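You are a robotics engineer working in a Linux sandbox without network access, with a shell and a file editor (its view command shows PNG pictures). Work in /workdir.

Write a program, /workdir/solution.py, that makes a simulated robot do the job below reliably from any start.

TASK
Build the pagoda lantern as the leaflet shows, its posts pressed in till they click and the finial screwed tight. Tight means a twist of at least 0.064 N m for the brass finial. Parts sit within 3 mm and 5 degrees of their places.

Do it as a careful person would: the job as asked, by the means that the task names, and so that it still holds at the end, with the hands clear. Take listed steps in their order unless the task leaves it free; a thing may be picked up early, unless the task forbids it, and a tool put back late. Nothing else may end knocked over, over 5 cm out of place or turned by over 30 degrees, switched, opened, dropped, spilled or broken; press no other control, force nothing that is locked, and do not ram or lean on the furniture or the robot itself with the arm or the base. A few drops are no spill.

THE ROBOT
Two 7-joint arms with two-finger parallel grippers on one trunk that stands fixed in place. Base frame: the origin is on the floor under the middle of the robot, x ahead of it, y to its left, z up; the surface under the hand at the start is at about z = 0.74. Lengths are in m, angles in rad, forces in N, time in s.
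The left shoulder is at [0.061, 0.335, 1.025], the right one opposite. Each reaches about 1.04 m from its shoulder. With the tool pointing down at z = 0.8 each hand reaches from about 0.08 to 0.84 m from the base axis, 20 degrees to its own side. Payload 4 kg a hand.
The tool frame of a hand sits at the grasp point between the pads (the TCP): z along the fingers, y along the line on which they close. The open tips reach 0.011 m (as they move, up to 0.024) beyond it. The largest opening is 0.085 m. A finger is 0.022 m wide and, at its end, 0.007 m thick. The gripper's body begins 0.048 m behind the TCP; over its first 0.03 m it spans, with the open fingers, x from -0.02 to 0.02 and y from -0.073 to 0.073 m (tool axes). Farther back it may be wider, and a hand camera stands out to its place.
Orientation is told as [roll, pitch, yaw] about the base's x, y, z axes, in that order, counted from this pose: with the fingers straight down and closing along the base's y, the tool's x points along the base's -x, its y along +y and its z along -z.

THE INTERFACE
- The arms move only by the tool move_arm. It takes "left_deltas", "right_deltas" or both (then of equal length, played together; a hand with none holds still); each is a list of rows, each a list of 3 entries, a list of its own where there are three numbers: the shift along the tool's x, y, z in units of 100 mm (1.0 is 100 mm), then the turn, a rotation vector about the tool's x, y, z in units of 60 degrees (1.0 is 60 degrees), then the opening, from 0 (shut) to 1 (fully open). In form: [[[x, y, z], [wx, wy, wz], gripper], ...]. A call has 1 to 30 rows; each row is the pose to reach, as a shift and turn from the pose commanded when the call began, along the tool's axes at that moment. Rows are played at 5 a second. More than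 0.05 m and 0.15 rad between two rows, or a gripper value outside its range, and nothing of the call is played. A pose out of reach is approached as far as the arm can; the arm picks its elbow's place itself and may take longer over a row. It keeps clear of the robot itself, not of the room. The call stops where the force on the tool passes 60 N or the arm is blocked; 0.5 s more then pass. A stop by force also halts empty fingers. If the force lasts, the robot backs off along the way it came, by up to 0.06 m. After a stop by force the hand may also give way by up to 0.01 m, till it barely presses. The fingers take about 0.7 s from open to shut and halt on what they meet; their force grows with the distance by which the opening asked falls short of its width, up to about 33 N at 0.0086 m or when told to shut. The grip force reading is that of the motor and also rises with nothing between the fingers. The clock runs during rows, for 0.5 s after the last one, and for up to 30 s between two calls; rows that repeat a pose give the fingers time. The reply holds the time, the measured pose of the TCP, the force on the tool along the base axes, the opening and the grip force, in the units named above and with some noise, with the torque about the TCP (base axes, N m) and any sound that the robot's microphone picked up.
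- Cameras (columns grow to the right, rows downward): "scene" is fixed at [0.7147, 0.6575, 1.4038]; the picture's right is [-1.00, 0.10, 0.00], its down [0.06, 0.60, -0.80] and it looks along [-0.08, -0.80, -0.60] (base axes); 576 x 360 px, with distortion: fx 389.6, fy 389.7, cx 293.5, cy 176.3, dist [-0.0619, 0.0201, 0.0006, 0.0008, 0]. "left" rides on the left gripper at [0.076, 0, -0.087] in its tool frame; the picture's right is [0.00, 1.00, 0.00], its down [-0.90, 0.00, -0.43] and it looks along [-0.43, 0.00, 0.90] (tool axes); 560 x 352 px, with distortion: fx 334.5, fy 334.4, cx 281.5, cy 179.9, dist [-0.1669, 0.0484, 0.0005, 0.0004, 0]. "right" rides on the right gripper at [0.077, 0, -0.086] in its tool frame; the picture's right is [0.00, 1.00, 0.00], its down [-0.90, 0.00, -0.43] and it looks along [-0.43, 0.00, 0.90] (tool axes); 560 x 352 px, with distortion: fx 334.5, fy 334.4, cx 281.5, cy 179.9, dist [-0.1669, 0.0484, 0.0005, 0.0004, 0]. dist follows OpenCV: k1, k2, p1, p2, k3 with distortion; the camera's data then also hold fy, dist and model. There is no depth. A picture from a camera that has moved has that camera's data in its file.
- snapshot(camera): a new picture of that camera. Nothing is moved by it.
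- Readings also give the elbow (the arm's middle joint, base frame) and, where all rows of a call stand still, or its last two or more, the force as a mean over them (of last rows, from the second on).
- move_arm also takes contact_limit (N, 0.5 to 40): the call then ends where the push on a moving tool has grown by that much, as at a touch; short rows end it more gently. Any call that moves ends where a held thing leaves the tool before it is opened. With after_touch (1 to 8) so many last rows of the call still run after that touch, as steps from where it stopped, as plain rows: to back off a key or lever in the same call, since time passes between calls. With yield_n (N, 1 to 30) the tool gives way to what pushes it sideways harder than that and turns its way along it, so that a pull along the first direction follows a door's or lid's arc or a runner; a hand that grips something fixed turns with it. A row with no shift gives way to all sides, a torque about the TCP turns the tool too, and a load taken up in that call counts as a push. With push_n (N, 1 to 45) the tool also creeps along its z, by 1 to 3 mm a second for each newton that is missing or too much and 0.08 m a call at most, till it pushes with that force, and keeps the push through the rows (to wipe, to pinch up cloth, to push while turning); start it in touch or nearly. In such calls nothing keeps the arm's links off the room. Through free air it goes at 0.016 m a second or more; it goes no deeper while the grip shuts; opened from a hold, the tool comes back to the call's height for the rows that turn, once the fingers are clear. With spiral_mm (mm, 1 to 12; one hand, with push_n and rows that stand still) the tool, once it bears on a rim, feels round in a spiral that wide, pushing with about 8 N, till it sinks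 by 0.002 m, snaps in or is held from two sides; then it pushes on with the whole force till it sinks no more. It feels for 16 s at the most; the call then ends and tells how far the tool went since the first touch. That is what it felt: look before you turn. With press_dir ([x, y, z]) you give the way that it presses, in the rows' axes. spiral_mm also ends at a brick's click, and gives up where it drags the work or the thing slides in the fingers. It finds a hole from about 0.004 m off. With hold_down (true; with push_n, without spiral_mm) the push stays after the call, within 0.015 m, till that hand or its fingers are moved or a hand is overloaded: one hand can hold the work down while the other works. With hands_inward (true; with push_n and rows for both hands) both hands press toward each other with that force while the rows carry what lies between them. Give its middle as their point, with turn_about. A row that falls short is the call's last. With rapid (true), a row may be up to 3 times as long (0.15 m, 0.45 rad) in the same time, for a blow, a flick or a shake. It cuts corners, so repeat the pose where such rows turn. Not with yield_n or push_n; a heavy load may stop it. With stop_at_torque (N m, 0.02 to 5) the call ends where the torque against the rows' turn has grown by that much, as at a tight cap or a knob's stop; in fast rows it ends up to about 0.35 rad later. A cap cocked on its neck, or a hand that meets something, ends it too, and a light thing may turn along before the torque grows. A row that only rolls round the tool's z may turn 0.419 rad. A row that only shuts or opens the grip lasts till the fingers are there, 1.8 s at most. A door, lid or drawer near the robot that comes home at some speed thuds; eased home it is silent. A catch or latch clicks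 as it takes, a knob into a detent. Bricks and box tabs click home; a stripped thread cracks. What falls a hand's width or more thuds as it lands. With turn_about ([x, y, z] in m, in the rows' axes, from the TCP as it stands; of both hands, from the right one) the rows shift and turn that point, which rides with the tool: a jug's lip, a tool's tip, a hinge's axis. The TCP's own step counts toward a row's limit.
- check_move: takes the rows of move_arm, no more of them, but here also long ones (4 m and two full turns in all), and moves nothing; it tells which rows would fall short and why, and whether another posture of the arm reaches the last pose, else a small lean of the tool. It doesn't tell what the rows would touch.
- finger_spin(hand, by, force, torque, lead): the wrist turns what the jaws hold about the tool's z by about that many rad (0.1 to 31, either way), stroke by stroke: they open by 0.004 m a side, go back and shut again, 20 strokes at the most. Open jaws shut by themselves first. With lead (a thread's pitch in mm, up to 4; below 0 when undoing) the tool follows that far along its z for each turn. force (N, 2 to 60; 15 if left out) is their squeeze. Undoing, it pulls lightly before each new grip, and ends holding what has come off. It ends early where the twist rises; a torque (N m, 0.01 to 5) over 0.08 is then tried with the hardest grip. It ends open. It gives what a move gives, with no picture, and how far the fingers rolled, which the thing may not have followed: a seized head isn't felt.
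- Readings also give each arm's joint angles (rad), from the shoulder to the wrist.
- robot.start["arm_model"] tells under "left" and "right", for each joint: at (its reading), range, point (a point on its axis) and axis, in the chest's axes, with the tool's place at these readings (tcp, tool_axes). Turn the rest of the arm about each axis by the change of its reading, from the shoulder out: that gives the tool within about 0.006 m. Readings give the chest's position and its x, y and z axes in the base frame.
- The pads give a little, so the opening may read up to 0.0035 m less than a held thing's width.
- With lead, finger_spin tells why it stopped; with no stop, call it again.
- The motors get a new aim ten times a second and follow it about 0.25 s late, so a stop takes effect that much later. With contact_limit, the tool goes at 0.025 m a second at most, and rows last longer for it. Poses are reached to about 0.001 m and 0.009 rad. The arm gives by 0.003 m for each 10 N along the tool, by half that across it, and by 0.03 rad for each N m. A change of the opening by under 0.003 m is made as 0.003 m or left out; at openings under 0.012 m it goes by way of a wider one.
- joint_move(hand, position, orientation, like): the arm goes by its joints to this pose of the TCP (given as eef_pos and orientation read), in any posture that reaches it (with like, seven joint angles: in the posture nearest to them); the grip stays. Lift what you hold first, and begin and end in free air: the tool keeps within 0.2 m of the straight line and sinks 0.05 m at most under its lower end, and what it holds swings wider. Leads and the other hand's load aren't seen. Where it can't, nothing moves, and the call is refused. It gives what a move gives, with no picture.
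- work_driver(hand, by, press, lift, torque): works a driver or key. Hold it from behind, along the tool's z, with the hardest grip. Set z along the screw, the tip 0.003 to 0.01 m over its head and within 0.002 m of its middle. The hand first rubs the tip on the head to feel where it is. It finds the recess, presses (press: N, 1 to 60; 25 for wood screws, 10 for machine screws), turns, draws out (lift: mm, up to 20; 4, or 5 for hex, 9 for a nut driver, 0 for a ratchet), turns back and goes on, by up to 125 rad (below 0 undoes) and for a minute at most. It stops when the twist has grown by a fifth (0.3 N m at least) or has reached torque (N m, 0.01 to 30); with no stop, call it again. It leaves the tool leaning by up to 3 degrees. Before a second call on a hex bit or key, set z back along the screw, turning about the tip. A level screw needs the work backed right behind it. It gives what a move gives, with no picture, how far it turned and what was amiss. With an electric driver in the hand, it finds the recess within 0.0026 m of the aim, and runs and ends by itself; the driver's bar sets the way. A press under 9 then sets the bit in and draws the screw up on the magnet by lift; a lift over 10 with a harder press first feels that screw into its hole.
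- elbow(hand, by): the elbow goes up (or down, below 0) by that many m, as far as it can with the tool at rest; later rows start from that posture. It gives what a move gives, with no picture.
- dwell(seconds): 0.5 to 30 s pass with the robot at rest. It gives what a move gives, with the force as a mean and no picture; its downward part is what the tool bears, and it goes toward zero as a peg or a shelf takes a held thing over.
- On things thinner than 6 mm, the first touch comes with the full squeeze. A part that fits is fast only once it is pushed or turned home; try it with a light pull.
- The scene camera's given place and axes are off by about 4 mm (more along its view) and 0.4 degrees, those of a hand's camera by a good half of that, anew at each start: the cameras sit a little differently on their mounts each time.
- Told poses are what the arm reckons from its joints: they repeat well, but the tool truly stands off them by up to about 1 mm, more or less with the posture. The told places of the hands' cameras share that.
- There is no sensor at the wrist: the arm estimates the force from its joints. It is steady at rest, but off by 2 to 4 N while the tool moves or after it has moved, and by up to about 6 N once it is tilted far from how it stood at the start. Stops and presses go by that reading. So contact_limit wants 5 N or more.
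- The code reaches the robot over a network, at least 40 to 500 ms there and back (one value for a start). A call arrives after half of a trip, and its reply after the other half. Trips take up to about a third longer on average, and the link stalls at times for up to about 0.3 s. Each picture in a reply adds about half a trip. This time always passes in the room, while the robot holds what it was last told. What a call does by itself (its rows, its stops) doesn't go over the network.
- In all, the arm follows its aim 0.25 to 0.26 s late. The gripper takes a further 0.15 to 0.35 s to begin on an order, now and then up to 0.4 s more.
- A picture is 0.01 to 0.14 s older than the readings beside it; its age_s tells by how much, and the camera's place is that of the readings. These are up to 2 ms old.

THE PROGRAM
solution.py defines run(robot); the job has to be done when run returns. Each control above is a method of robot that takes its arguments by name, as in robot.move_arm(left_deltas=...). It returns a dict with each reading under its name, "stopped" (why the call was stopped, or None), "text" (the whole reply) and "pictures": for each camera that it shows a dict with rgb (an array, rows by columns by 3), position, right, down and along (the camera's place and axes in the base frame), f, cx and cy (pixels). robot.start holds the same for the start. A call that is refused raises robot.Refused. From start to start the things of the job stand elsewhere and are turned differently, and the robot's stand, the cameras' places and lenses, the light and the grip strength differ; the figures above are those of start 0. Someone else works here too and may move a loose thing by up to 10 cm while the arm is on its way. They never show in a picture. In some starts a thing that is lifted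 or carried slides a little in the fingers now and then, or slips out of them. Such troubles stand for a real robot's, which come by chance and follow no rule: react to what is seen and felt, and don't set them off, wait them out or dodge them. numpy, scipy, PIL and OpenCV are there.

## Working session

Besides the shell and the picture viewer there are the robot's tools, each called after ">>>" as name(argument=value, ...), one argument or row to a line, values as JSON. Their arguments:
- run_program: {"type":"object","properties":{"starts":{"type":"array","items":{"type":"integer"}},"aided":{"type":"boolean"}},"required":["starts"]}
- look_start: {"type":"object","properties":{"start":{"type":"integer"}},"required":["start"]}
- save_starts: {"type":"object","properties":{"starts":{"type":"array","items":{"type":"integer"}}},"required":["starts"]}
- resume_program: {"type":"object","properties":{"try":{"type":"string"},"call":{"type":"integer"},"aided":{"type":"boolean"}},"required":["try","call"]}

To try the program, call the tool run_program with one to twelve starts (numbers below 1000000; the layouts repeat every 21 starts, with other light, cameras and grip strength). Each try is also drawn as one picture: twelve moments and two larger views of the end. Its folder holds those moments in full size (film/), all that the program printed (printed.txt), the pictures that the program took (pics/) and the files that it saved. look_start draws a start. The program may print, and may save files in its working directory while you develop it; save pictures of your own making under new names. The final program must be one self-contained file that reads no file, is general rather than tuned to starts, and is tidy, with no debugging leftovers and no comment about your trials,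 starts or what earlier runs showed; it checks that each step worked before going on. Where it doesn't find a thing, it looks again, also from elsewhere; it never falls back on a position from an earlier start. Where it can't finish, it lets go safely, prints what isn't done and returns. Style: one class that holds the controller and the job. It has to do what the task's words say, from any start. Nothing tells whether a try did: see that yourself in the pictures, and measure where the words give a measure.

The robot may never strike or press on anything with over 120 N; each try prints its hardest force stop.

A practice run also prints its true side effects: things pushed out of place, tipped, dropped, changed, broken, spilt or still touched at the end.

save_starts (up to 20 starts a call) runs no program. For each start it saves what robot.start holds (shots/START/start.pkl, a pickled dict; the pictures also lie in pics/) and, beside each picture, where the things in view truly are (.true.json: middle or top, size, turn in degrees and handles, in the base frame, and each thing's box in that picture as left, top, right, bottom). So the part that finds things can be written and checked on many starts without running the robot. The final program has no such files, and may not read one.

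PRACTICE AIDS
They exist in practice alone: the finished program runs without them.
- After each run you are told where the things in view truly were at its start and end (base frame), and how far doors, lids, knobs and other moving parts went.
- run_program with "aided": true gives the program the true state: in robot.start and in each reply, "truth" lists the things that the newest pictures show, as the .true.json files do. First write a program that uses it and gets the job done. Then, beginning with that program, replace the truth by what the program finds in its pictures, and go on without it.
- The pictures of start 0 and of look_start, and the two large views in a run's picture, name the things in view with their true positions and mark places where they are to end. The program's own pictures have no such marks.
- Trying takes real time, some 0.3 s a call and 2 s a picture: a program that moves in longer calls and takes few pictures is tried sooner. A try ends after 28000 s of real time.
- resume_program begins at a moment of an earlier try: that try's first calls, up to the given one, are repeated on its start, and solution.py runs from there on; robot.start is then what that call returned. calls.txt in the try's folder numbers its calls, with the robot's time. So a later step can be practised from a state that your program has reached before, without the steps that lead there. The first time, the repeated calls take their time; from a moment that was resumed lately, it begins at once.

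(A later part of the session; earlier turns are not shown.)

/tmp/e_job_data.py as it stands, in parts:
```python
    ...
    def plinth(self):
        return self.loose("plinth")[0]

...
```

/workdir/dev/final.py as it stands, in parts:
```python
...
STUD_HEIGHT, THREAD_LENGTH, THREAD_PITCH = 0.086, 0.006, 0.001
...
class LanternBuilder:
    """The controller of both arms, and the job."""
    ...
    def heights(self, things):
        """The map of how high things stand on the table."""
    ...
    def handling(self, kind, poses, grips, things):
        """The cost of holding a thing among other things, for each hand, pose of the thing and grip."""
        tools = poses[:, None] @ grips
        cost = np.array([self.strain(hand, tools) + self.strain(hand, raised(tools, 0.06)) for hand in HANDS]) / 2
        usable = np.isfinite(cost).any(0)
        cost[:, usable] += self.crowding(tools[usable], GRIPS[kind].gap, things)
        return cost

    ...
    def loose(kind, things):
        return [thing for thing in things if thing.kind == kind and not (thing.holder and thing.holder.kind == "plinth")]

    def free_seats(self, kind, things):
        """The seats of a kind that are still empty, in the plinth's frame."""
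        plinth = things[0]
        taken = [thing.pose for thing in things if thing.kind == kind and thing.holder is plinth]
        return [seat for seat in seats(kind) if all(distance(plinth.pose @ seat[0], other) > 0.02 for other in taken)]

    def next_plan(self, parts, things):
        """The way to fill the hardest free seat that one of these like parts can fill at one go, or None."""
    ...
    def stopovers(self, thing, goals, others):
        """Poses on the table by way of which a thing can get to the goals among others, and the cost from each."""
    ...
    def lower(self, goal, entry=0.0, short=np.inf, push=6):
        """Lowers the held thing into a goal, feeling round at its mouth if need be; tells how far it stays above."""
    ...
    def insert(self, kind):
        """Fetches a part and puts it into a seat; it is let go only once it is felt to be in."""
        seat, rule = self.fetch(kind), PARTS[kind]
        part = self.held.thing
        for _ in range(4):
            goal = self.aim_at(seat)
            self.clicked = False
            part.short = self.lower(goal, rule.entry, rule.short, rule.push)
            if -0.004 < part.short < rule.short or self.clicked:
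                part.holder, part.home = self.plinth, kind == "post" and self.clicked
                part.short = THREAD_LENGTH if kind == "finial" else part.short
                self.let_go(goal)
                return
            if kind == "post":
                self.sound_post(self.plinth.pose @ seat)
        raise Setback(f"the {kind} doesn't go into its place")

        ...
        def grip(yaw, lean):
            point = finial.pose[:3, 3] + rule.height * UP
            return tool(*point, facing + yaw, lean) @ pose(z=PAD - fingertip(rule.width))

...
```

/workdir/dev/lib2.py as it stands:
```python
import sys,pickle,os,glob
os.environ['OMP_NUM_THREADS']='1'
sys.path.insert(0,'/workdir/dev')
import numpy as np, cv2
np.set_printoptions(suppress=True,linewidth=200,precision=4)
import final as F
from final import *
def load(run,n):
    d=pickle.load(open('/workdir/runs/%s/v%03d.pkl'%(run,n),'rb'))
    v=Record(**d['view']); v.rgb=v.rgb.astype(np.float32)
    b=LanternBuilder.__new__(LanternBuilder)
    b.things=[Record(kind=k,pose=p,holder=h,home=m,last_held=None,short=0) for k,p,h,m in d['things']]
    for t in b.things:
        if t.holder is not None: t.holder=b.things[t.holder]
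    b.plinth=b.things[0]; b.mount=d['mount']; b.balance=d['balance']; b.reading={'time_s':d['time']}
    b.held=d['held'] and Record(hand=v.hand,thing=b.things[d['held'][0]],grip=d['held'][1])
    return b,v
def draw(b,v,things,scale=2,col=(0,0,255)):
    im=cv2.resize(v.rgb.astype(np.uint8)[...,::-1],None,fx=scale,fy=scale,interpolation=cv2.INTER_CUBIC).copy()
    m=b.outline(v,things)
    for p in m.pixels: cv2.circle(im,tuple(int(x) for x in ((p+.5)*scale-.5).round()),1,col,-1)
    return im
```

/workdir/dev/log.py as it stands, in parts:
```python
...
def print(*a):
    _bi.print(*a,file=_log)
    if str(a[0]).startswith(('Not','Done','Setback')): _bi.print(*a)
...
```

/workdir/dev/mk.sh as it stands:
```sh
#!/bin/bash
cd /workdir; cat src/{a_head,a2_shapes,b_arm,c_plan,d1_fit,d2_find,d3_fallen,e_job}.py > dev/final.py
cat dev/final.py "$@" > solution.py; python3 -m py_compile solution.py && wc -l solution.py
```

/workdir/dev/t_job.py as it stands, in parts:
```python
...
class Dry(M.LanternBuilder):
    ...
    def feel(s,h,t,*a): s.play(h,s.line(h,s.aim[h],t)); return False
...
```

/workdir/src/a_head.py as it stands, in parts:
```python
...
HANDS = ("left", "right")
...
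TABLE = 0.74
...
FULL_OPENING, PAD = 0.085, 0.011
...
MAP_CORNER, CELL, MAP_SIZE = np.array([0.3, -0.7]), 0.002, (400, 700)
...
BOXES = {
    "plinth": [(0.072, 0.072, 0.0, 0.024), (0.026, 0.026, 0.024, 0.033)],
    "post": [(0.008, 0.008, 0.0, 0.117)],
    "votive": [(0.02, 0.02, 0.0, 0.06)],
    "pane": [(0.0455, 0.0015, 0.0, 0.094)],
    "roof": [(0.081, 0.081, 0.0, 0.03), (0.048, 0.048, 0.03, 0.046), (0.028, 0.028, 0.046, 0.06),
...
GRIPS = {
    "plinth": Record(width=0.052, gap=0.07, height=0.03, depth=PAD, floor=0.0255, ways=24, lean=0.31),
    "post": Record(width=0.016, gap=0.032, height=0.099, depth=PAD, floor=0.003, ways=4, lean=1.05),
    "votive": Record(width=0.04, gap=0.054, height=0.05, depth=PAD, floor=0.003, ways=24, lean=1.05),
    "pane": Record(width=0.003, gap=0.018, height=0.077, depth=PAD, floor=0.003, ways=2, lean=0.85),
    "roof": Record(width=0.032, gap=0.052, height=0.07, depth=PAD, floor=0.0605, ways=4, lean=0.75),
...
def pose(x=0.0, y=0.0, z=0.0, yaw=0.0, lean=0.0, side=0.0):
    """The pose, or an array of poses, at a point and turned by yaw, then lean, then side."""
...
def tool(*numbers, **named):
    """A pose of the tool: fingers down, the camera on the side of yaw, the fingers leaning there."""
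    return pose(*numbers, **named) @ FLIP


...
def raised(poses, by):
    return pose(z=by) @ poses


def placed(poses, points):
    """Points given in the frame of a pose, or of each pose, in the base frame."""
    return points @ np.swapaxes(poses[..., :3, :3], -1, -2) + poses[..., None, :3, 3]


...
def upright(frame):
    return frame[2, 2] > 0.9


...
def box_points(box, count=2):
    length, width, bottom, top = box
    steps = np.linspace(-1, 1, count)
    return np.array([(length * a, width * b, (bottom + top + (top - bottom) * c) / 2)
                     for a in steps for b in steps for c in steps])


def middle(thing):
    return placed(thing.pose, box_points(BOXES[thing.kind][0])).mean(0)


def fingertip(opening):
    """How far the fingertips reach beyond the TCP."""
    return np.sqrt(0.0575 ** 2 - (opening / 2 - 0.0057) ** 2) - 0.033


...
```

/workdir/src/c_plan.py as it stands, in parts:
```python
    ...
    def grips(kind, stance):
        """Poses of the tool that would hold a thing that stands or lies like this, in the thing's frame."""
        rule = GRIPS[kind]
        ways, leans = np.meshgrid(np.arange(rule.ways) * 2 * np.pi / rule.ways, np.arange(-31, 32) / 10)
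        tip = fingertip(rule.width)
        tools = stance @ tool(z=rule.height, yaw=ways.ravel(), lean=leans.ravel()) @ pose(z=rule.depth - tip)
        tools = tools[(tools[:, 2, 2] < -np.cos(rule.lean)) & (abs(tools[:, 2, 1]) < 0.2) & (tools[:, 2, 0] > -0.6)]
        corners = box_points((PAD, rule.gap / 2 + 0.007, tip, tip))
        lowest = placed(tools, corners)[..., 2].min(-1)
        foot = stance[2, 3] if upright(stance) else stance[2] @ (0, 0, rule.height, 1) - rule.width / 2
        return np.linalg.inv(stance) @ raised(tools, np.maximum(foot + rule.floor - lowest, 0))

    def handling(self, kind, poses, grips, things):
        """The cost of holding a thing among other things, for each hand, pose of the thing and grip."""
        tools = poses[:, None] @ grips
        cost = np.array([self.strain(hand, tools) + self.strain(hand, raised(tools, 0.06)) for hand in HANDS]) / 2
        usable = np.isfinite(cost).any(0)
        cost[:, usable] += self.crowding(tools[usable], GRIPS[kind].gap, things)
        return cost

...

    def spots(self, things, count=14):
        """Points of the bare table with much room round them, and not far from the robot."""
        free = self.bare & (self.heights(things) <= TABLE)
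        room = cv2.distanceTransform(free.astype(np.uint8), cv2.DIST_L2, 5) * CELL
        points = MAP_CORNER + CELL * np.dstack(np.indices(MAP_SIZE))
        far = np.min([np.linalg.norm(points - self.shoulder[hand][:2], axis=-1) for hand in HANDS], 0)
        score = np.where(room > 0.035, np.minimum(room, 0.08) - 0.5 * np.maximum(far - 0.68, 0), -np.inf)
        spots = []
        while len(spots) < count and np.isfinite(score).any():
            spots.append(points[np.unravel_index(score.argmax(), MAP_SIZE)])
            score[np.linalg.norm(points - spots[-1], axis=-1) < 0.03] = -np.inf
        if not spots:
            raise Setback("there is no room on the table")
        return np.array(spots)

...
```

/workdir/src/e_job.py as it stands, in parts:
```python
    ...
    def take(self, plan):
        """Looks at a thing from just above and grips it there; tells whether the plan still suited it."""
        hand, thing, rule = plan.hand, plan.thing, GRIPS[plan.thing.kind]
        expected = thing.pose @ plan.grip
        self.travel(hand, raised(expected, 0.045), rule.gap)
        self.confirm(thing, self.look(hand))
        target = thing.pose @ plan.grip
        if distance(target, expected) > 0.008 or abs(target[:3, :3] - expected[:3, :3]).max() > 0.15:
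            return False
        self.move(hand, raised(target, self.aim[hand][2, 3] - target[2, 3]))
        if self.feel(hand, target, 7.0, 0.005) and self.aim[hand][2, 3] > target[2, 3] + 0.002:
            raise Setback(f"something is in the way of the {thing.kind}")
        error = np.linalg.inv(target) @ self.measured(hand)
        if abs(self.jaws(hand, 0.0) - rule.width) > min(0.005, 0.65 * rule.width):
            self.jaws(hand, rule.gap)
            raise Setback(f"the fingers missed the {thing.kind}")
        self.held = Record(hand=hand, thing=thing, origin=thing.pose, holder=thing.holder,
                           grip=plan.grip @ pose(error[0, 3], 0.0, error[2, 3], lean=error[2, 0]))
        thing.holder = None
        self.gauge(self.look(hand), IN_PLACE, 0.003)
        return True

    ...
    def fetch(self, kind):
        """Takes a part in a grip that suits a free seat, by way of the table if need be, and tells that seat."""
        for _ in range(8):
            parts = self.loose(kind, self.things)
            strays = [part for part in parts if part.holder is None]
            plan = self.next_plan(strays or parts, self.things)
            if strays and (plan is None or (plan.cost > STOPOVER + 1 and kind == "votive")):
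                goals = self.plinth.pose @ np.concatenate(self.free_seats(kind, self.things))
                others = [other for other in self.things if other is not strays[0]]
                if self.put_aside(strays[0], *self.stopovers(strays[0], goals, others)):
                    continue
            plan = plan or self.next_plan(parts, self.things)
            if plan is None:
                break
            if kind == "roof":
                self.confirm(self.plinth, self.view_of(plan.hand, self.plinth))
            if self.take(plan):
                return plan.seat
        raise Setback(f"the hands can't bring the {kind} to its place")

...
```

```bash
cd /workdir; cat > dev/t_regrip.py <<'EOF'
from lib2 import *
import time
def state(run,n):
    d=pickle.load(open('/workdir/runs/%s/state%03d.pk'%(run,n),'rb'))
    b=LanternBuilder.__new__(LanternBuilder)
    b.things=[Record(kind=k,pose=p,holder=h,home=m,last_held=None,short=0) for k,p,h,m in d['things']]
    for t in b.things:
        if t.holder is not None: t.holder=b.things[t.holder]
    b.plinth=b.things[0]; b.clutter=d['clutter']; b.bare=d['bare']; b.shoulder=d['shoulder']; b.held=None
    return b
CASES=[(43,38),(43,54),(44,41),(46,42),(47,41),(47,62),(48,38),(49,32)]
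if __name__=='__main__':
  ims=[]
  for s,n in CASES:
    b=state('024_start%d'%s,n)
    st=[p for p in b.loose('post',b.things) if p.holder is None][0]
    others=[o for o in b.things if o is not st]
    t0=time.time()
    grips=b.grips('post',st.pose)
    tk=b.handling('post',st.pose[None],grips,others)
    goals=b.plinth.pose@np.concatenate(b.free_seats('post',b.things))
    direct=b.next_plan([st],b.things)
    so,later=b.stopovers(st,goals,others)
    plan=b.plan([st],so,b.things,later)
    print(s,n,'grips',len(grips),'takeable',np.isfinite(tk).any(0).sum(),'direct',direct and round(direct.cost,1),'stopovers',len(so),'plan',plan and (round(plan.cost,1),plan.grip[:3,3].round(3),so[plan.goal][:3,3].round(3)),'%.1fs'%(time.time()-t0))
    h=b.heights(b.things); im=np.dstack([np.clip((h-TABLE)*1700,0,255),b.bare*60,(b.clutter>TABLE)*160]).astype(np.uint8)
    c=((placed(st.pose,box_points(BOXES['post'][0]))[:,1::-1]-MAP_CORNER[::-1])/CELL).astype(np.int32)
    cv2.polylines(im,[cv2.convexHull(c)],True,(0,255,255),1)
    hd=((placed(st.pose,np.array([[0,0,.1]]))[0,1::-1]-MAP_CORNER[::-1])/CELL).astype(int); cv2.circle(im,tuple(int(x) for x in hd),2,(0,0,255),-1)
    m=((middle(st)[:2]-MAP_CORNER)/CELL).astype(int)
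    ims.append(cv2.resize(im[m[0]-80:m[0]+80,m[1]-80:m[1]+80][::-1,::-1],None,fx=2,fy=2,interpolation=cv2.INTER_NEAREST))
  cv2.imwrite('/workdir/view/regrip.png',np.vstack([np.hstack(ims[:4]),np.hstack(ims[4:])]))
EOF
dev/mk.sh dev/log.py; cd dev; python3 t_regrip.py
```

```text
1437 solution.py
43 38 grips 34 takeable 0 direct None stopovers 25 plan None 0.3s
43 54 grips 34 takeable 0 direct None stopovers 29 plan None 0.2s
44 41 grips 34 takeable 0 direct None stopovers 22 plan None 0.2s
46 42 grips 34 takeable 0 direct None stopovers 5 plan None 0.2s
47 41 grips 34 takeable 0 direct None stopovers 22 plan None 0.2s
47 62 grips 34 takeable 0 direct None stopovers 24 plan None 0.2s
48 38 grips 34 takeable 0 direct None stopovers 32 plan None 0.2s
49 32 grips 34 takeable 0 direct None stopovers 29 plan None 0.2s
```

View /workdir/view/regrip.png

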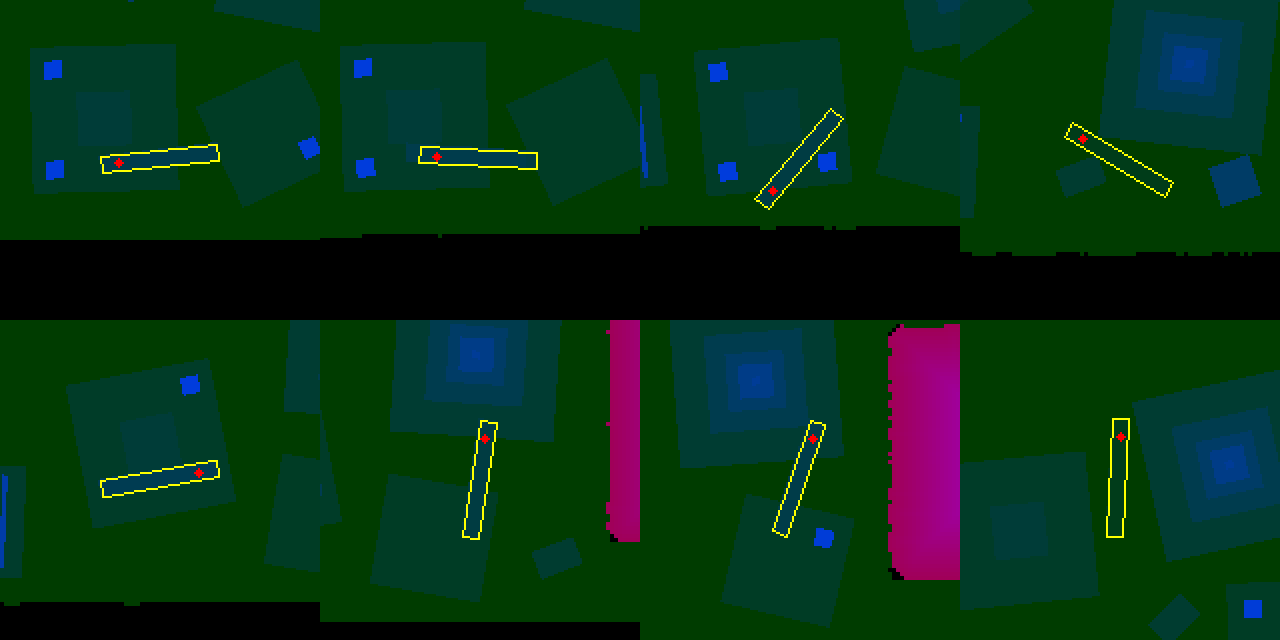

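```bash
cd /workdir; python3 - <<'EOF'
p='src/c_plan.py'; s=open(p).read()
old=s[s.index("        rule = GRIPS[kind]\n        ways, leans"):s.index("    def handling")]
new='''        rule = GRIPS[kind]
        downs = np.arange(7 if kind == "post" and not upright(stance) else 1) * 0.0135
        ways, leans, downs = np.meshgrid(np.arange(rule.ways) * 2 * np.pi / rule.ways, np.arange(-31, 32) / 10, downs)
        tip = fingertip(rule.width)
        points = stance @ tool(z=rule.height - downs, yaw=ways, lean=leans)[(downs == 0) | (abs(np.sin(leans)) > 0.8)]
        points = points[(points[:, 2, 2] < -np.cos(rule.lean)) & (abs(points[:, 2, 1]) < 0.2) & (points[:, 2, 0] > -0.6)]
        tools = points @ pose(z=rule.depth - tip)
        lowest = placed(tools, box_points((PAD, rule.gap / 2 + 0.007, tip, tip)))[..., 2].min(-1)
        foot = stance[2, 3] if upright(stance) else points[:, 2, 3] - rule.width / 2
        return np.linalg.inv(stance) @ raised(tools, np.maximum(foot + rule.floor - lowest, 0))

'''
s=s.replace(old,new); open(p,'w').write(s)
EOF
dev/mk.sh dev/log.py; cd dev; python3 t_regrip.py; sed -i 's/"post": Record(width=0.016, gap=0.032, height=0.099, depth=PAD, floor=0.003/"post": Record(width=0.016, gap=0.032, height=0.099, depth=PAD, floor=0.0055/' ../src/a_head.py; ./mk.sh dev/log.py; python3 t_regrip.py
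```

```text
1438 solution.py
43 38 grips 184 takeable 53 direct None stopovers 55 plan (np.float64(11.4), array([0.021, 0.   , 0.022]), array([ 0.729, -0.677,  0.748])) 0.3s
43 54 grips 190 takeable 97 direct None stopovers 57 plan (np.float64(11.2), array([ 0.02 , -0.   ,  0.018]), array([ 0.501, -0.307,  0.748])) 0.3s
44 41 grips 184 takeable 0 direct None stopovers 28 plan None 0.2s
46 42 grips 190 takeable 26 direct None stopovers 13 plan (np.float64(12.4), array([0.021, 0.   , 0.02 ]), array([0.775, 0.407, 0.748])) 0.3s
47 41 grips 178 takeable 16 direct None stopovers 32 plan (np.float64(12.3), array([0.023, 0.   , 0.02 ]), array([0.567, 0.065, 0.748])) 0.3s
47 62 grips 190 takeable 72 direct None stopovers 27 plan (np.float64(10.2), array([0.02, 0.  , 0.07]), array([ 0.611, -0.571,  0.748])) 0.3s
48 38 grips 184 takeable 12 direct None stopovers 69 plan (np.float64(11.8), array([0.021, 0.   , 0.049]), array([0.66 , 0.03 , 0.748])) 0.3s
49 32 grips 190 takeable 2 direct None stopovers 51 plan (np.float64(13.1), array([ 0.022, -0.   ,  0.053]), array([0.573, 0.077, 0.748])) 0.3s
1438 solution.py
43 38 grips 184 takeable 62 direct None stopovers 55 plan (np.float64(11.4), array([0.024, 0.   , 0.022]), array([ 0.729, -0.677,  0.748])) 0.3s
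43 54 grips 190 takeable 100 direct None stopovers 57 plan (np.float64(11.1), array([ 0.022, -0.   ,  0.045]), array([ 0.501, -0.307,  0.748])) 0.3s
44 41 grips 184 takeable 0 direct None stopovers 30 plan None 0.2s
46 42 grips 190 takeable 32 direct None stopovers 13 plan (np.float64(12.4), array([0.023, 0.   , 0.02 ]), array([0.775, 0.407, 0.748])) 0.3s
47 41 grips 178 takeable 20 direct None stopovers 33 plan (np.float64(11.9), array([0.022, 0.   , 0.012]), array([0.567, 0.065, 0.748])) 0.3s
47 62 grips 190 takeable 77 direct None stopovers 29 plan (np.float64(10.2), array([0.023, 0.   , 0.07 ]), array([ 0.611, -0.571,  0.748])) 0.3s
48 38 grips 184 takeable 30 direct None stopovers 70 plan (np.float64(11.8), array([0.024, 0.   , 0.049]), array([0.66 , 0.03 , 0.748])) 0.3s
49 32 grips 190 takeable 6 direct None stopovers 53 plan (np.float64(13.1), array([ 0.024, -0.   ,  0.053]), array([0.573, 0.077, 0.748])) 0.3s
```

```bash
cd /workdir; sed -i 's/depth=PAD, floor=0.0055/depth=PAD, floor=0.004/' src/a_head.py; for d in runs/019* runs/020* runs/022* runs/023*; do n=$(grep -c "Setback" $d/log.txt); if [ $n -gt 0 ]; then echo "== $d $(tail -1 $d/log.txt | cut -c1-50)"; grep -B2 "Setback" $d/log.txt | grep -E "Setback|take|left the" | cut -c1-170 | head -6; fi; done
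```

```text
== runs/020_start11 Done: the lantern is built.
 228.9 take post right True cost 0.1 [0.584, -0.245, 0.862, 0.023, 0.2, -0.0] op 0.0160 cpu 28
 230.8 call move_arm ['stopped in row 6 (right hand): the held thing left the tool; the commanded pose is now the measured one']
Setback: the post slipped out of the fingers
== runs/020_start12 Done: the lantern is built.
 273.2 take votive left True cost 4.6 [0.782, 0.024, 0.801, -1.143, 0.4, -0.0] op 0.0394 cpu 30
 275.3 call move_arm ['stopped in row 5 (left hand): the held thing left the tool; the commanded pose is now the measured one']
Setback: the votive slipped out of the fingers
 332.5 take votive left True cost 4.1 [0.78, 0.019, 0.801, -0.021, 0.3, -0.0] op 0.0401 cpu 35
 335.2 call move_arm ['stopped in row 8 (left hand): the held thing left the tool; the commanded pose is now the measured one']
Setback: the votive slipped out of the fingers
== runs/020_start13 Done: the lantern is built.
Setback: the votive is no longer where it was
== runs/020_start3 Done: the lantern is built.
 390.5 take pane left True cost 1.4 [0.614, 0.142, 0.836, -0.013, 0.2, -0.0] op 0.0032 cpu 34
 392.8 call move_arm ['stopped in row 5 (left hand): the held thing left the tool; the commanded pose is now the measured one']
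Setback: the pane slipped out of the fingers
== runs/020_start8 Not done: roof, votive, finial, post, pane, pane, 
 182.1 take post left True cost 1.1 [0.567, -0.25, 0.861, -0.115, 0.4, -0.0] op 0.0159 cpu 34
 185.1 call move_arm ['stopped in row 11 (left hand): the held thing left the tool; the commanded pose is now the measured one']
Setback: the post slipped out of the fingers
 255.9 take post right True cost 2.4 [0.63, -0.265, 0.861, 1.455, 0.5, -0.0] op 0.0159 cpu 58
 257.8 call move_arm ['stopped in row 5 (right hand): the held thing left the tool; the commanded pose is now the measured one']
Setback: the post slipped out of the fingers
== runs/022_start11 
 117.1 call move_arm ['stopped in row 1 (left hand): the held thing left the tool; the commanded pose is now the measured one']
Setback the left hand was stopped on its way
Setback the pane is no longer where it was
== runs/023_start16 Done: the lantern is built.
 426.1 take pane right True cost 1.6 [0.569, 0.065, 0.836, -0.05, 0.2, -0.0] op 0.0030 cpu 36
 429.0 call move_arm ['stopped in row 7 (right hand): the held thing left the tool; the commanded pose is now the measured one']
Setback: the pane slipped out of the fingers
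 531.1 take pane left True cost 1.3 [0.578, 0.215, 0.836, -0.049, 0.1, 0.0] op 0.0030 cpu 44
 533.6 call move_arm ['stopped in row 6 (left hand): the held thing left the tool; the commanded pose is now the measured one']
Setback: the pane slipped out of the fingers
== runs/023_start37 Done: the lantern is built.
Setback: something is in the way of the votive
== runs/023_start39 Done: the lantern is built.
 120.8 take finial left True cost 14.1 [0.772, -0.135, 0.769, -1.071, 0.53, -0.0] op 0.0266 cpu 28
 123.7 call move_arm ['stopped in row 9 (left hand): the held thing left the tool; the commanded pose is now the measured one']
Setback: the finial slipped out of the fingers
 570.3 take pane left True cost 1.2 [0.645, 0.16, 0.836, 0.191, 0.2, -0.0] op 0.0032 cpu 47
 572.4 call move_arm ['stopped in row 5 (left hand): the held thing left the tool; the commanded pose is now the measured one']
Setback: the pane slipped out of the fingers
== runs/023_start40 Done: the lantern is built.
 359.9 take votive left True cost 0.2 [0.592, 0.059, 0.802, -0.52, 0.1, -0.0] op 0.0397 cpu 35
 362.4 call move_arm ['stopped in row 5 (left hand): the held thing left the tool; the commanded pose is now the measured one']
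Setback: the votive slipped out of the fingers
 423.6 take votive left True cost 0.3 [0.59, 0.059, 0.802, -0.549, 0.1, -0.0] op 0.0400 cpu 40
 425.9 call move_arm ['stopped in row 5 (left hand): the held thing left the tool; the commanded pose is now the measured one']
Setback: the votive slipped out of the fingers
```

```bash
cd /workdir; grep -n -A3 "Setback" runs/024_start45/log.txt | cut -c1-200 | head -30; cd dev; python3 - <<'EOF'
from lib2 import *
ims=[]
for n in (38,39,40,41):
    b,v=load('024_start47',n)
    ims.append(v.rgb.astype(np.uint8)[...,::-1])
cv2.imwrite('/workdir/view/p47.png',np.vstack([np.hstack(ims[:2]),np.hstack(ims[2:])]))
EOF
```

```text
36:Setback: the post slipped out of the fingers
37- 235.2   fit v31 plinth q 0.85 d [ 0.7  0.2 -0. ] err [-0.3  0.1  0.5] tilt 0
38- 235.2   fit v31 roof q 0.86 d [-0.2 -0.1 -0. ] err [0.5 0.5 0.5] tilt 0
39- 235.2   fit v31 post block q 0.67 d [-0.3  0.3  0. ] err [ 0.8 -0.4  0. ] tilt 0
--
60:Setback: the post slipped out of the fingers
61- 371.3   fit v48 plinth q 0.86 d [ 0.7 -0.5  0. ] err [-0.3  0.1  0.5] tilt 0
62- 371.3   fit v48 roof q 0.90 d [-0.2  0.  -0. ] err [0.3 0.5 0.5] tilt 0
63- 371.3   fit v48 post block q 0.67 d [-0.   0.2  0. ] err [ 0.5 -0.3  0. ] tilt 0
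--
77:Setback: something is in the way of the post
78- 486.3   fit v63 plinth q 0.87 d [-0.1 -0.1  0. ] err [-0.4 -0.   0.5] tilt 0
79- 486.3   fit v63 roof q 0.89 d [-0.  -0.1 -0. ] err [0.3 0.4 0.5] tilt 0
80- 486.3   fit v63 post block q 0.92 d [ 0.  -0.2  0. ] err [ 0.5 -0.5  0. ] tilt 0
--
87:Setback: something is in the way of the post
88- 542.3   fit v72 plinth q 0.88 d [0.1 0.1 0. ] err [-0.3  0.1  0.5] tilt 0
89- 542.3   fit v72 roof q 0.88 d [ 0.1  0.1 -0. ] err [0.4 0.5 0.5] tilt 0
90- 542.3   fit v72 post block q 0.92 d [-0.1  0.2 -0. ] err [ 0.5 -0.3 -0. ] tilt 0
--
97:Setback: something is in the way of the post
98- 597.6   fit v81 plinth q 0.86 d [-0.2 -0.   0. ] err [-0.5  0.1  0.5] tilt 0
99- 597.6   fit v81 roof q 0.89 d [-0.1 -0.  -0. ] err [0.2 0.4 0.5] tilt 0
100- 597.6   fit v81 post block q 0.89 d [-0.2 -0.   0. ] err [ 0.3 -0.3 -0. ] tilt 0
--
107:Setback: something is in the way of the post
108- 652.9   fit v90 plinth q 0.82 d [ 0.1 -0.1 -0. ] err [-0.4 -0.   0.5] tilt 0
109- 652.9   fit v90 roof q 0.87 d [ 0.2  0.1 -0. ] err [0.5 0.5 0.5] tilt 0
110- 652.9   fit v90 post block q 0.92 d [0.5 0.  0. ] err [ 0.8 -0.3 -0. ] tilt 0
--
```

View /workdir/view/p47.png

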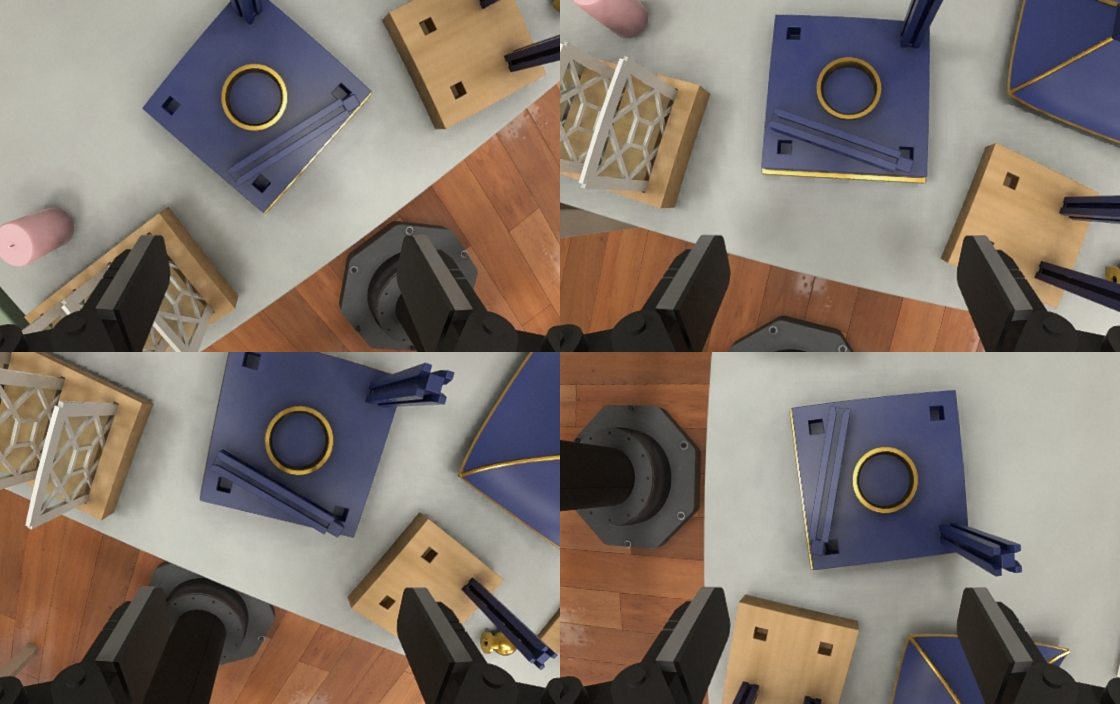

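```bash
cd /workdir; sed -n 66,78p runs/024_start45/log.txt | cut -c1-220; awk '$2>425 && $2<455' runs/024_start45/q.txt | cut -c1-200 | tail -14
```

```text
 371.3   fit v48 finial q 0.96 d [-0.5  0.4  0. ] err [ 1.4 -0.8  0. ] tilt 0
 371.3 pin_down post 0.90 up -0.01 [0.575 0.082 0.775] err [0.2 0.6 1.8] tilt 89
 395.1 pin_down post 0.81 up 0.02 [0.575 0.082 0.774] err [-0.2  0.6  0.5] tilt 89
 395.1 map_table cpu 66
 419.0   fit v53 post q 0.92 d [ 0.2 -0.4  0. ] err [0.  0.2 0.5] tilt 89
 425.9   fit v54 post q 0.55 d [-0.5  0.4  0. ] err [0.3 0.5 1.6] tilt 89
 425.9 take post right True cost 12.2 [0.575, 0.12, 0.795, 1.561, 0.148, -0.0] op 0.0159 cpu 68
 442.3 descend short 1.7 off [0.6 0.3]
 442.3 lower post short 1.7 [0.547, -0.693, 0.77, -1.562, 0.127, 0.002]
 445.6 put_aside post -> True [ 0.546 -0.596  0.748] up 0.00
 448.0   fit v55 post q 0.98 d [0.6 1.9 0. ] err [ 1.3  0.4 -0.1] tilt 90
Setback: something is in the way of the post
 486.3   fit v63 plinth q 0.87 d [-0.1 -0.1  0. ] err [-0.4 -0.   0.5] tilt 0
right 431.1 -0.26 0.67 -0.778 1.618 0.585 0.941 -0.424 0.5644 -0.2152 0.9036 0.2776 0.143 0.0 0.0159 -0.6 0.9 -0.7
right 435.7 -0.7 0.922 -0.213 1.29 0.353 0.899 -1.203 0.5475 -0.6935 0.7917 -1.5636 0.126 0.002 0.0159 0.2 2.1 -0.5
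right 436.6 -0.698 0.922 -0.211 1.292 0.354 0.897 -1.204 0.5475 -0.6932 0.7915 -1.5626 0.128 0.002 0.0159 0.2 1.1 -0.1
right 437.4 -0.695 0.932 -0.206 1.3 0.356 0.878 -1.208 0.547 -0.6931 0.7833 -1.5626 0.129 0.002 0.0159 -1.1 0.3 1.5
right 438.4 -0.696 0.934 -0.206 1.3 0.356 0.876 -1.208 0.5469 -0.6932 0.7822 -1.5616 0.127 0.002 0.0159 -0.8 0.3 1.4
right 439.5 -0.698 0.93 -0.206 1.302 0.354 0.876 -1.206 0.5455 -0.694 0.7832 -1.5616 0.127 0.002 0.0159 -0.5 0.5 0.5
right 440.5 -0.695 0.934 -0.206 1.299 0.354 0.876 -1.208 0.5471 -0.693 0.7819 -1.5616 0.127 0.002 0.0159 -1.6 0.4 -0.9
right 442.3 -0.691 0.949 -0.195 1.306 0.354 0.853 -1.21 0.5469 -0.693 0.7703 -1.5616 0.127 0.002 0.0159 -1.4 1.0 0.9
right 444.1 -0.691 0.949 -0.195 1.309 0.354 0.853 -1.211 0.5445 -0.6932 0.7701 -1.5636 0.127 -0.002 0.0318 -2.6 0.6 0.4
right 445.6 -0.695 0.885 -0.206 1.279 0.33 0.941 -1.182 0.5471 -0.6927 0.8157 -1.5626 0.128 0.002 0.0314 -1.1 -0.9 -1.1
right 448.0 -0.901 1.272 -0.396 0.539 0.028 1.677 -0.857 0.5454 -0.7012 0.8145 -1.5706 -0.471 -0.0 0.0314 -1.2 0.3 0.5
right 448.0 -0.901 1.272 -0.396 0.539 0.028 1.677 -0.857 0.5454 -0.7012 0.8145 -1.5706 -0.471 -0.0 0.0314 -1.2 0.3 0.5
right 449.2 -0.894 1.279 -0.394 0.525 0.03 1.686 -0.853 0.5476 -0.6997 0.8141 -1.5636 -0.471 -0.0 0.0314 -1.0 0.9 0.1
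right 451.9 -0.894 1.323 -0.384 0.552 0.028 1.623 -0.829 0.5474 -0.6976 0.7752 -1.5566 -0.477 0.002 0.0314 -2.7 1.9 1.8
```

```bash
cd /workdir; python3 - <<'EOF'
p='src/c_plan.py'; s=open(p).read()
old=s[s.index("    def spots("):s.index("        spots = []\n")]
new='''    def spots(self, things, count=14):
        """Points of the bare table with much room round them, and not far from the robot or the plinth."""
        free = self.bare & (self.heights(things) <= TABLE)
        room = cv2.distanceTransform(np.pad(free, 1).astype(np.uint8), cv2.DIST_L2, 5)[1:-1, 1:-1] * CELL
        points = MAP_CORNER + CELL * np.dstack(np.indices(MAP_SIZE))
        stretch = np.min([np.linalg.norm(points - self.shoulder[hand][:2], axis=-1) for hand in HANDS], 0) - 0.68
        detour = np.linalg.norm(points - self.plinth.pose[:2, 3], axis=-1) - 0.4
        score = np.minimum(room, 0.08) - 0.5 * np.maximum(stretch, 0) - 0.2 * np.maximum(detour, 0)
        score[room < 0.035] = -np.inf
'''
s=s.replace(old,new); open(p,'w').write(s)
p='src/e_job.py'; s=open(p).read()
s=s.replace('''        if self.feel(hand, target, 7.0, 0.005) and self.aim[hand][2, 3] > target[2, 3] + 0.002:
            raise''','''        if all(self.feel(hand, target, 7.0, 0.005) and self.aim[hand][2, 3] > target[2, 3] + 0.002 for _ in range(2)):
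            raise''')
s=s.replace('''            plan = plan or self.next_plan(parts, self.things)
''','''            if plan is None and all(np.linalg.norm(middle(stray) - middle(self.plinth)) > 0.12 for stray in strays):
                plan = self.next_plan(parts, self.things)
''')
open(p,'w').write(s)
EOF
dev/mk.sh dev/log.py; cd dev; python3 t_regrip.py; cat t_job.py | head -60
```

```text
1441 solution.py
43 38 grips 184 takeable 58 direct None stopovers 62 plan (np.float64(11.3), array([0.022, 0.   , 0.023]), array([0.809, 0.213, 0.748])) 0.3s
43 54 grips 190 takeable 97 direct None stopovers 65 plan (np.float64(11.2), array([ 0.021, -0.   ,  0.018]), array([ 0.501, -0.307,  0.748])) 0.3s
44 41 grips 184 takeable 0 direct None stopovers 14 plan None 0.2s
46 42 grips 190 takeable 30 direct None stopovers 23 plan (np.float64(12.2), array([0.021, 0.   , 0.019]), array([0.74 , 0.322, 0.748])) 0.3s
47 41 grips 178 takeable 17 direct None stopovers 24 plan (np.float64(11.7), array([0.024, 0.   , 0.019]), array([0.607, 0.125, 0.748])) 0.3s
47 62 grips 190 takeable 73 direct None stopovers 24 plan (np.float64(10.2), array([0.021, 0.   , 0.07 ]), array([ 0.615, -0.075,  0.748])) 0.3s
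48 38 grips 184 takeable 14 direct None stopovers 59 plan (np.float64(11.8), array([0.022, 0.   , 0.049]), array([0.66 , 0.03 , 0.748])) 0.3s
49 32 grips 190 takeable 4 direct None stopovers 57 plan (np.float64(13.1), array([ 0.023, -0.   ,  0.053]), array([0.573, 0.077, 0.748])) 0.3s
# dry run of the whole job against an ideal robot, to test the planning
import sys,time,types; sys.path.insert(0,'/workdir/dev')
from truthworld import *
M=types.ModuleType('M'); exec(''.join(open(f'/workdir/src/{n}.py').read() for n in('a_head','b_arm','c_plan','d_truth','e_job')),M.__dict__)
from scipy.spatial.transform import Rotation as Rot
V=len(sys.argv)>1
class Dry(M.LanternBuilder):
    rows=0
    def call(s,control,**k):
        if control=='move_arm':
            key=[x for x in k if x.endswith('deltas')][0]; R=k[key]; s.rows+=len(R)+3
            p=np.array([[0,0,0]]+[r[0] for r in R])/10; w=Rot.from_rotvec(np.array([[0,0,0]]+[r[1] for r in R])*np.pi/3)
            assert np.linalg.norm(np.diff(p,axis=0),axis=1).max()<0.05 and (w[:-1].inv()*w[1:]).magnitude().max()<0.15,(w[:-1].inv()*w[1:]).magnitude().max()
            h=key[:-7]; T=np.eye(4); T[:3,:3]=w[-1].as_matrix(); T[:3,3]=p[-1]; s.now[h]=s.aim[h]@T
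                T[:3,:3]=w[i].as_matrix(); T[:3,3]=p[i]
                if not np.isfinite(s.strain(h,s.aim[h]@T)): print('   !! unreachable',h,M.tool_numbers(s.aim[h]@T).round(2)); break
        s.reading={'text':'','left_joint angles':[0.5]*7,'right_joint angles':[0.5]*7}
        return False
    def measured(s,h): return s.now[h]
    def feel(s,h,t,*a): s.play(h,s.line(h,s.aim[h],t)); return False
    def lower(s,g,e=0): s.move(s.held.hand,g@s.held.grip); return 0
    def jaws(s,h,o): s.opening[h]=o; return 0.027
    def holding(s): return True
    def look(s,h): pass
    def locate(s,*a): return True
    def inspect(s,*a): pass
    def check_above(s,*a): pass
    def tighten(s,h): return True
    def take(s,p):
        s.log.append('%s%s:%.1f'%(p.thing.kind[:3],p.hand[0].upper(),p.cost)); r=super().take(p)
        if V: print(p.thing.kind,p.hand,M.tool_numbers(s.aim[p.hand]).round(2),end=' -> ')
        return r
    def let_go(s):
        if V: print(M.tool_numbers(s.aim[s.held.hand]).round(2))
        super().let_go()
    def twisted(s,h): return False
    def begin(s):
        for h in M.HANDS: s.aim[h]=s.now[h]=s.rest_pose(h)
        import cv2
        m=np.zeros(M.MAP_SIZE,np.uint8); c=np.argwhere(s.heights(s.things)>0.74)[:,::-1]
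        cv2.fillConvexPoly(m,cv2.convexHull(c.astype(np.int32)),1); s.bare=m>0; s.bare[140:290,300:545]=1
for i in map(int,sys.argv[1:]) if V else range(20):
    Dry.now={h:np.eye(4) for h in M.HANDS}; b=Dry(Fake(i)); b.log=[]; b.things=world(M,i); t=time.time(); p0=b.plinth.pose.copy()
    b.build()
    print(i,' '.join(b.log),'| moved %.0fmm %.2f'%(M.distance(p0,b.plinth.pose)*1e3,M.wrap(M.yaw_of(b.plinth.pose)-M.yaw_of(p0))),'rows',b.rows,'%.0fs'%(time.time()-t))
```

```bash
cd /workdir; python3 - <<'EOF'
p='src/e_job.py'; s=open(p).read()
s=s.replace('''            part.short = self.lower(goal, rule.entry, rule.short, rule.push)
            if -0.004 < part.short < rule.short or self.clicked:
                part.holder, part.home = self.plinth, kind == "post" and self.clicked
                part.short = THREAD_LENGTH if kind == "finial" else part.short
''','''            short = self.lower(goal, rule.entry, rule.short, rule.push)
            if -0.004 < short < rule.short or self.clicked:
                part.holder, part.home = self.plinth, kind == "post" and self.clicked
                part.short = THREAD_LENGTH if kind == "finial" else short
''')
open(p,'w').write(s)
EOF
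dev/mk.sh dev/log.py; cat > dev/lint.py <<'EOF'
import ast,re,collections
s=open('/workdir/dev/final.py').read(); t=ast.parse(s)
words=collections.Counter(re.findall(r'[A-Za-z_]\w*',s))
for n in ast.walk(t):
    names=[]
    if isinstance(n,(ast.FunctionDef,ast.ClassDef)): names=[n.name]
    elif isinstance(n,(ast.Import,ast.ImportFrom)): names=[a.asname or a.name for a in n.names]
    elif isinstance(n,ast.Name) and isinstance(n.ctx,ast.Store): names=[n.id]
    for x in names:
        if words[x]<2: print('unused',x,n.lineno)
for f in ast.walk(t):
    if isinstance(f,ast.FunctionDef):
        st={n.id for n in ast.walk(f) if isinstance(n,ast.Name) and isinstance(n.ctx,ast.Store)}|{a.arg for a in f.args.args}
        ld={n.id for n in ast.walk(f) if isinstance(n,ast.Name) and isinstance(n.ctx,ast.Load)}
        if st-ld-{'_'}: print('unused local',f.name,st-ld-{'_'})
L=s.split('\n')
for i,l in enumerate(L):
    if len(l)>120: print('long',i+1,len(l),l.strip()[:70])
    if re.match(r'(def|class) ',l) and (L[i-1] or L[i-2]): print('blank',i+1,l)
    if l.startswith('    ') and not L[i-1] and not L[i-2]: print('two blanks',i+1,l)
print('no docstring:',[f.name for f in ast.walk(t) if isinstance(f,ast.FunctionDef) and not ast.get_docstring(f)])
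EOF
python3 dev/lint.py
```

```text
1441 solution.py
unused run 1371
unused __init__ 333
unused local free_seats {'self'}
unused local matches {'score'}
long 12 123 from scipy.ndimage import binary_dilation, binary_opening, distance_tr
blank 205 def solid(colour, points, sharp=True):
long 286 122 frame[:3, :3] = Rotation.from_matrix(np.transpose([picture[axis] for a
long 558 121 points = points[(points[:, 2, 2] < -np.cos(rule.lean)) & (abs(points[:
long 615 121 return [thing for thing in things if thing.kind == kind and not (thing
long 730 126 return cv2.remap(view.rgb, columns, rows, cv2.INTER_LINEAR, borderMode
two blanks 826     # ---------------------------------------------------------------- finding the things
no docstring: ['wrap', 'unit', 'raised', 'distance', 'yaw_of', 'upright', 'look_up', 'box_points', 'middle', 'fourfold', 'told_camera', 'rays_through', 'run', 'thing', '__init__', 'measured', 'bearing', 'nearest_hand', 'move', 'push', 'rest_pose', 'rest', 'unwind', 'padded', 'loose', 'camera', 'group', 'put', 'views_round', 'shortfall', 'active_hand', 'finish_post', 'finish_pane', 'finish_resting', 'undone', 'spread', 'usable', 'seen', 'scores', 'grip', 'least_lean', 'turn', 'errors']
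```

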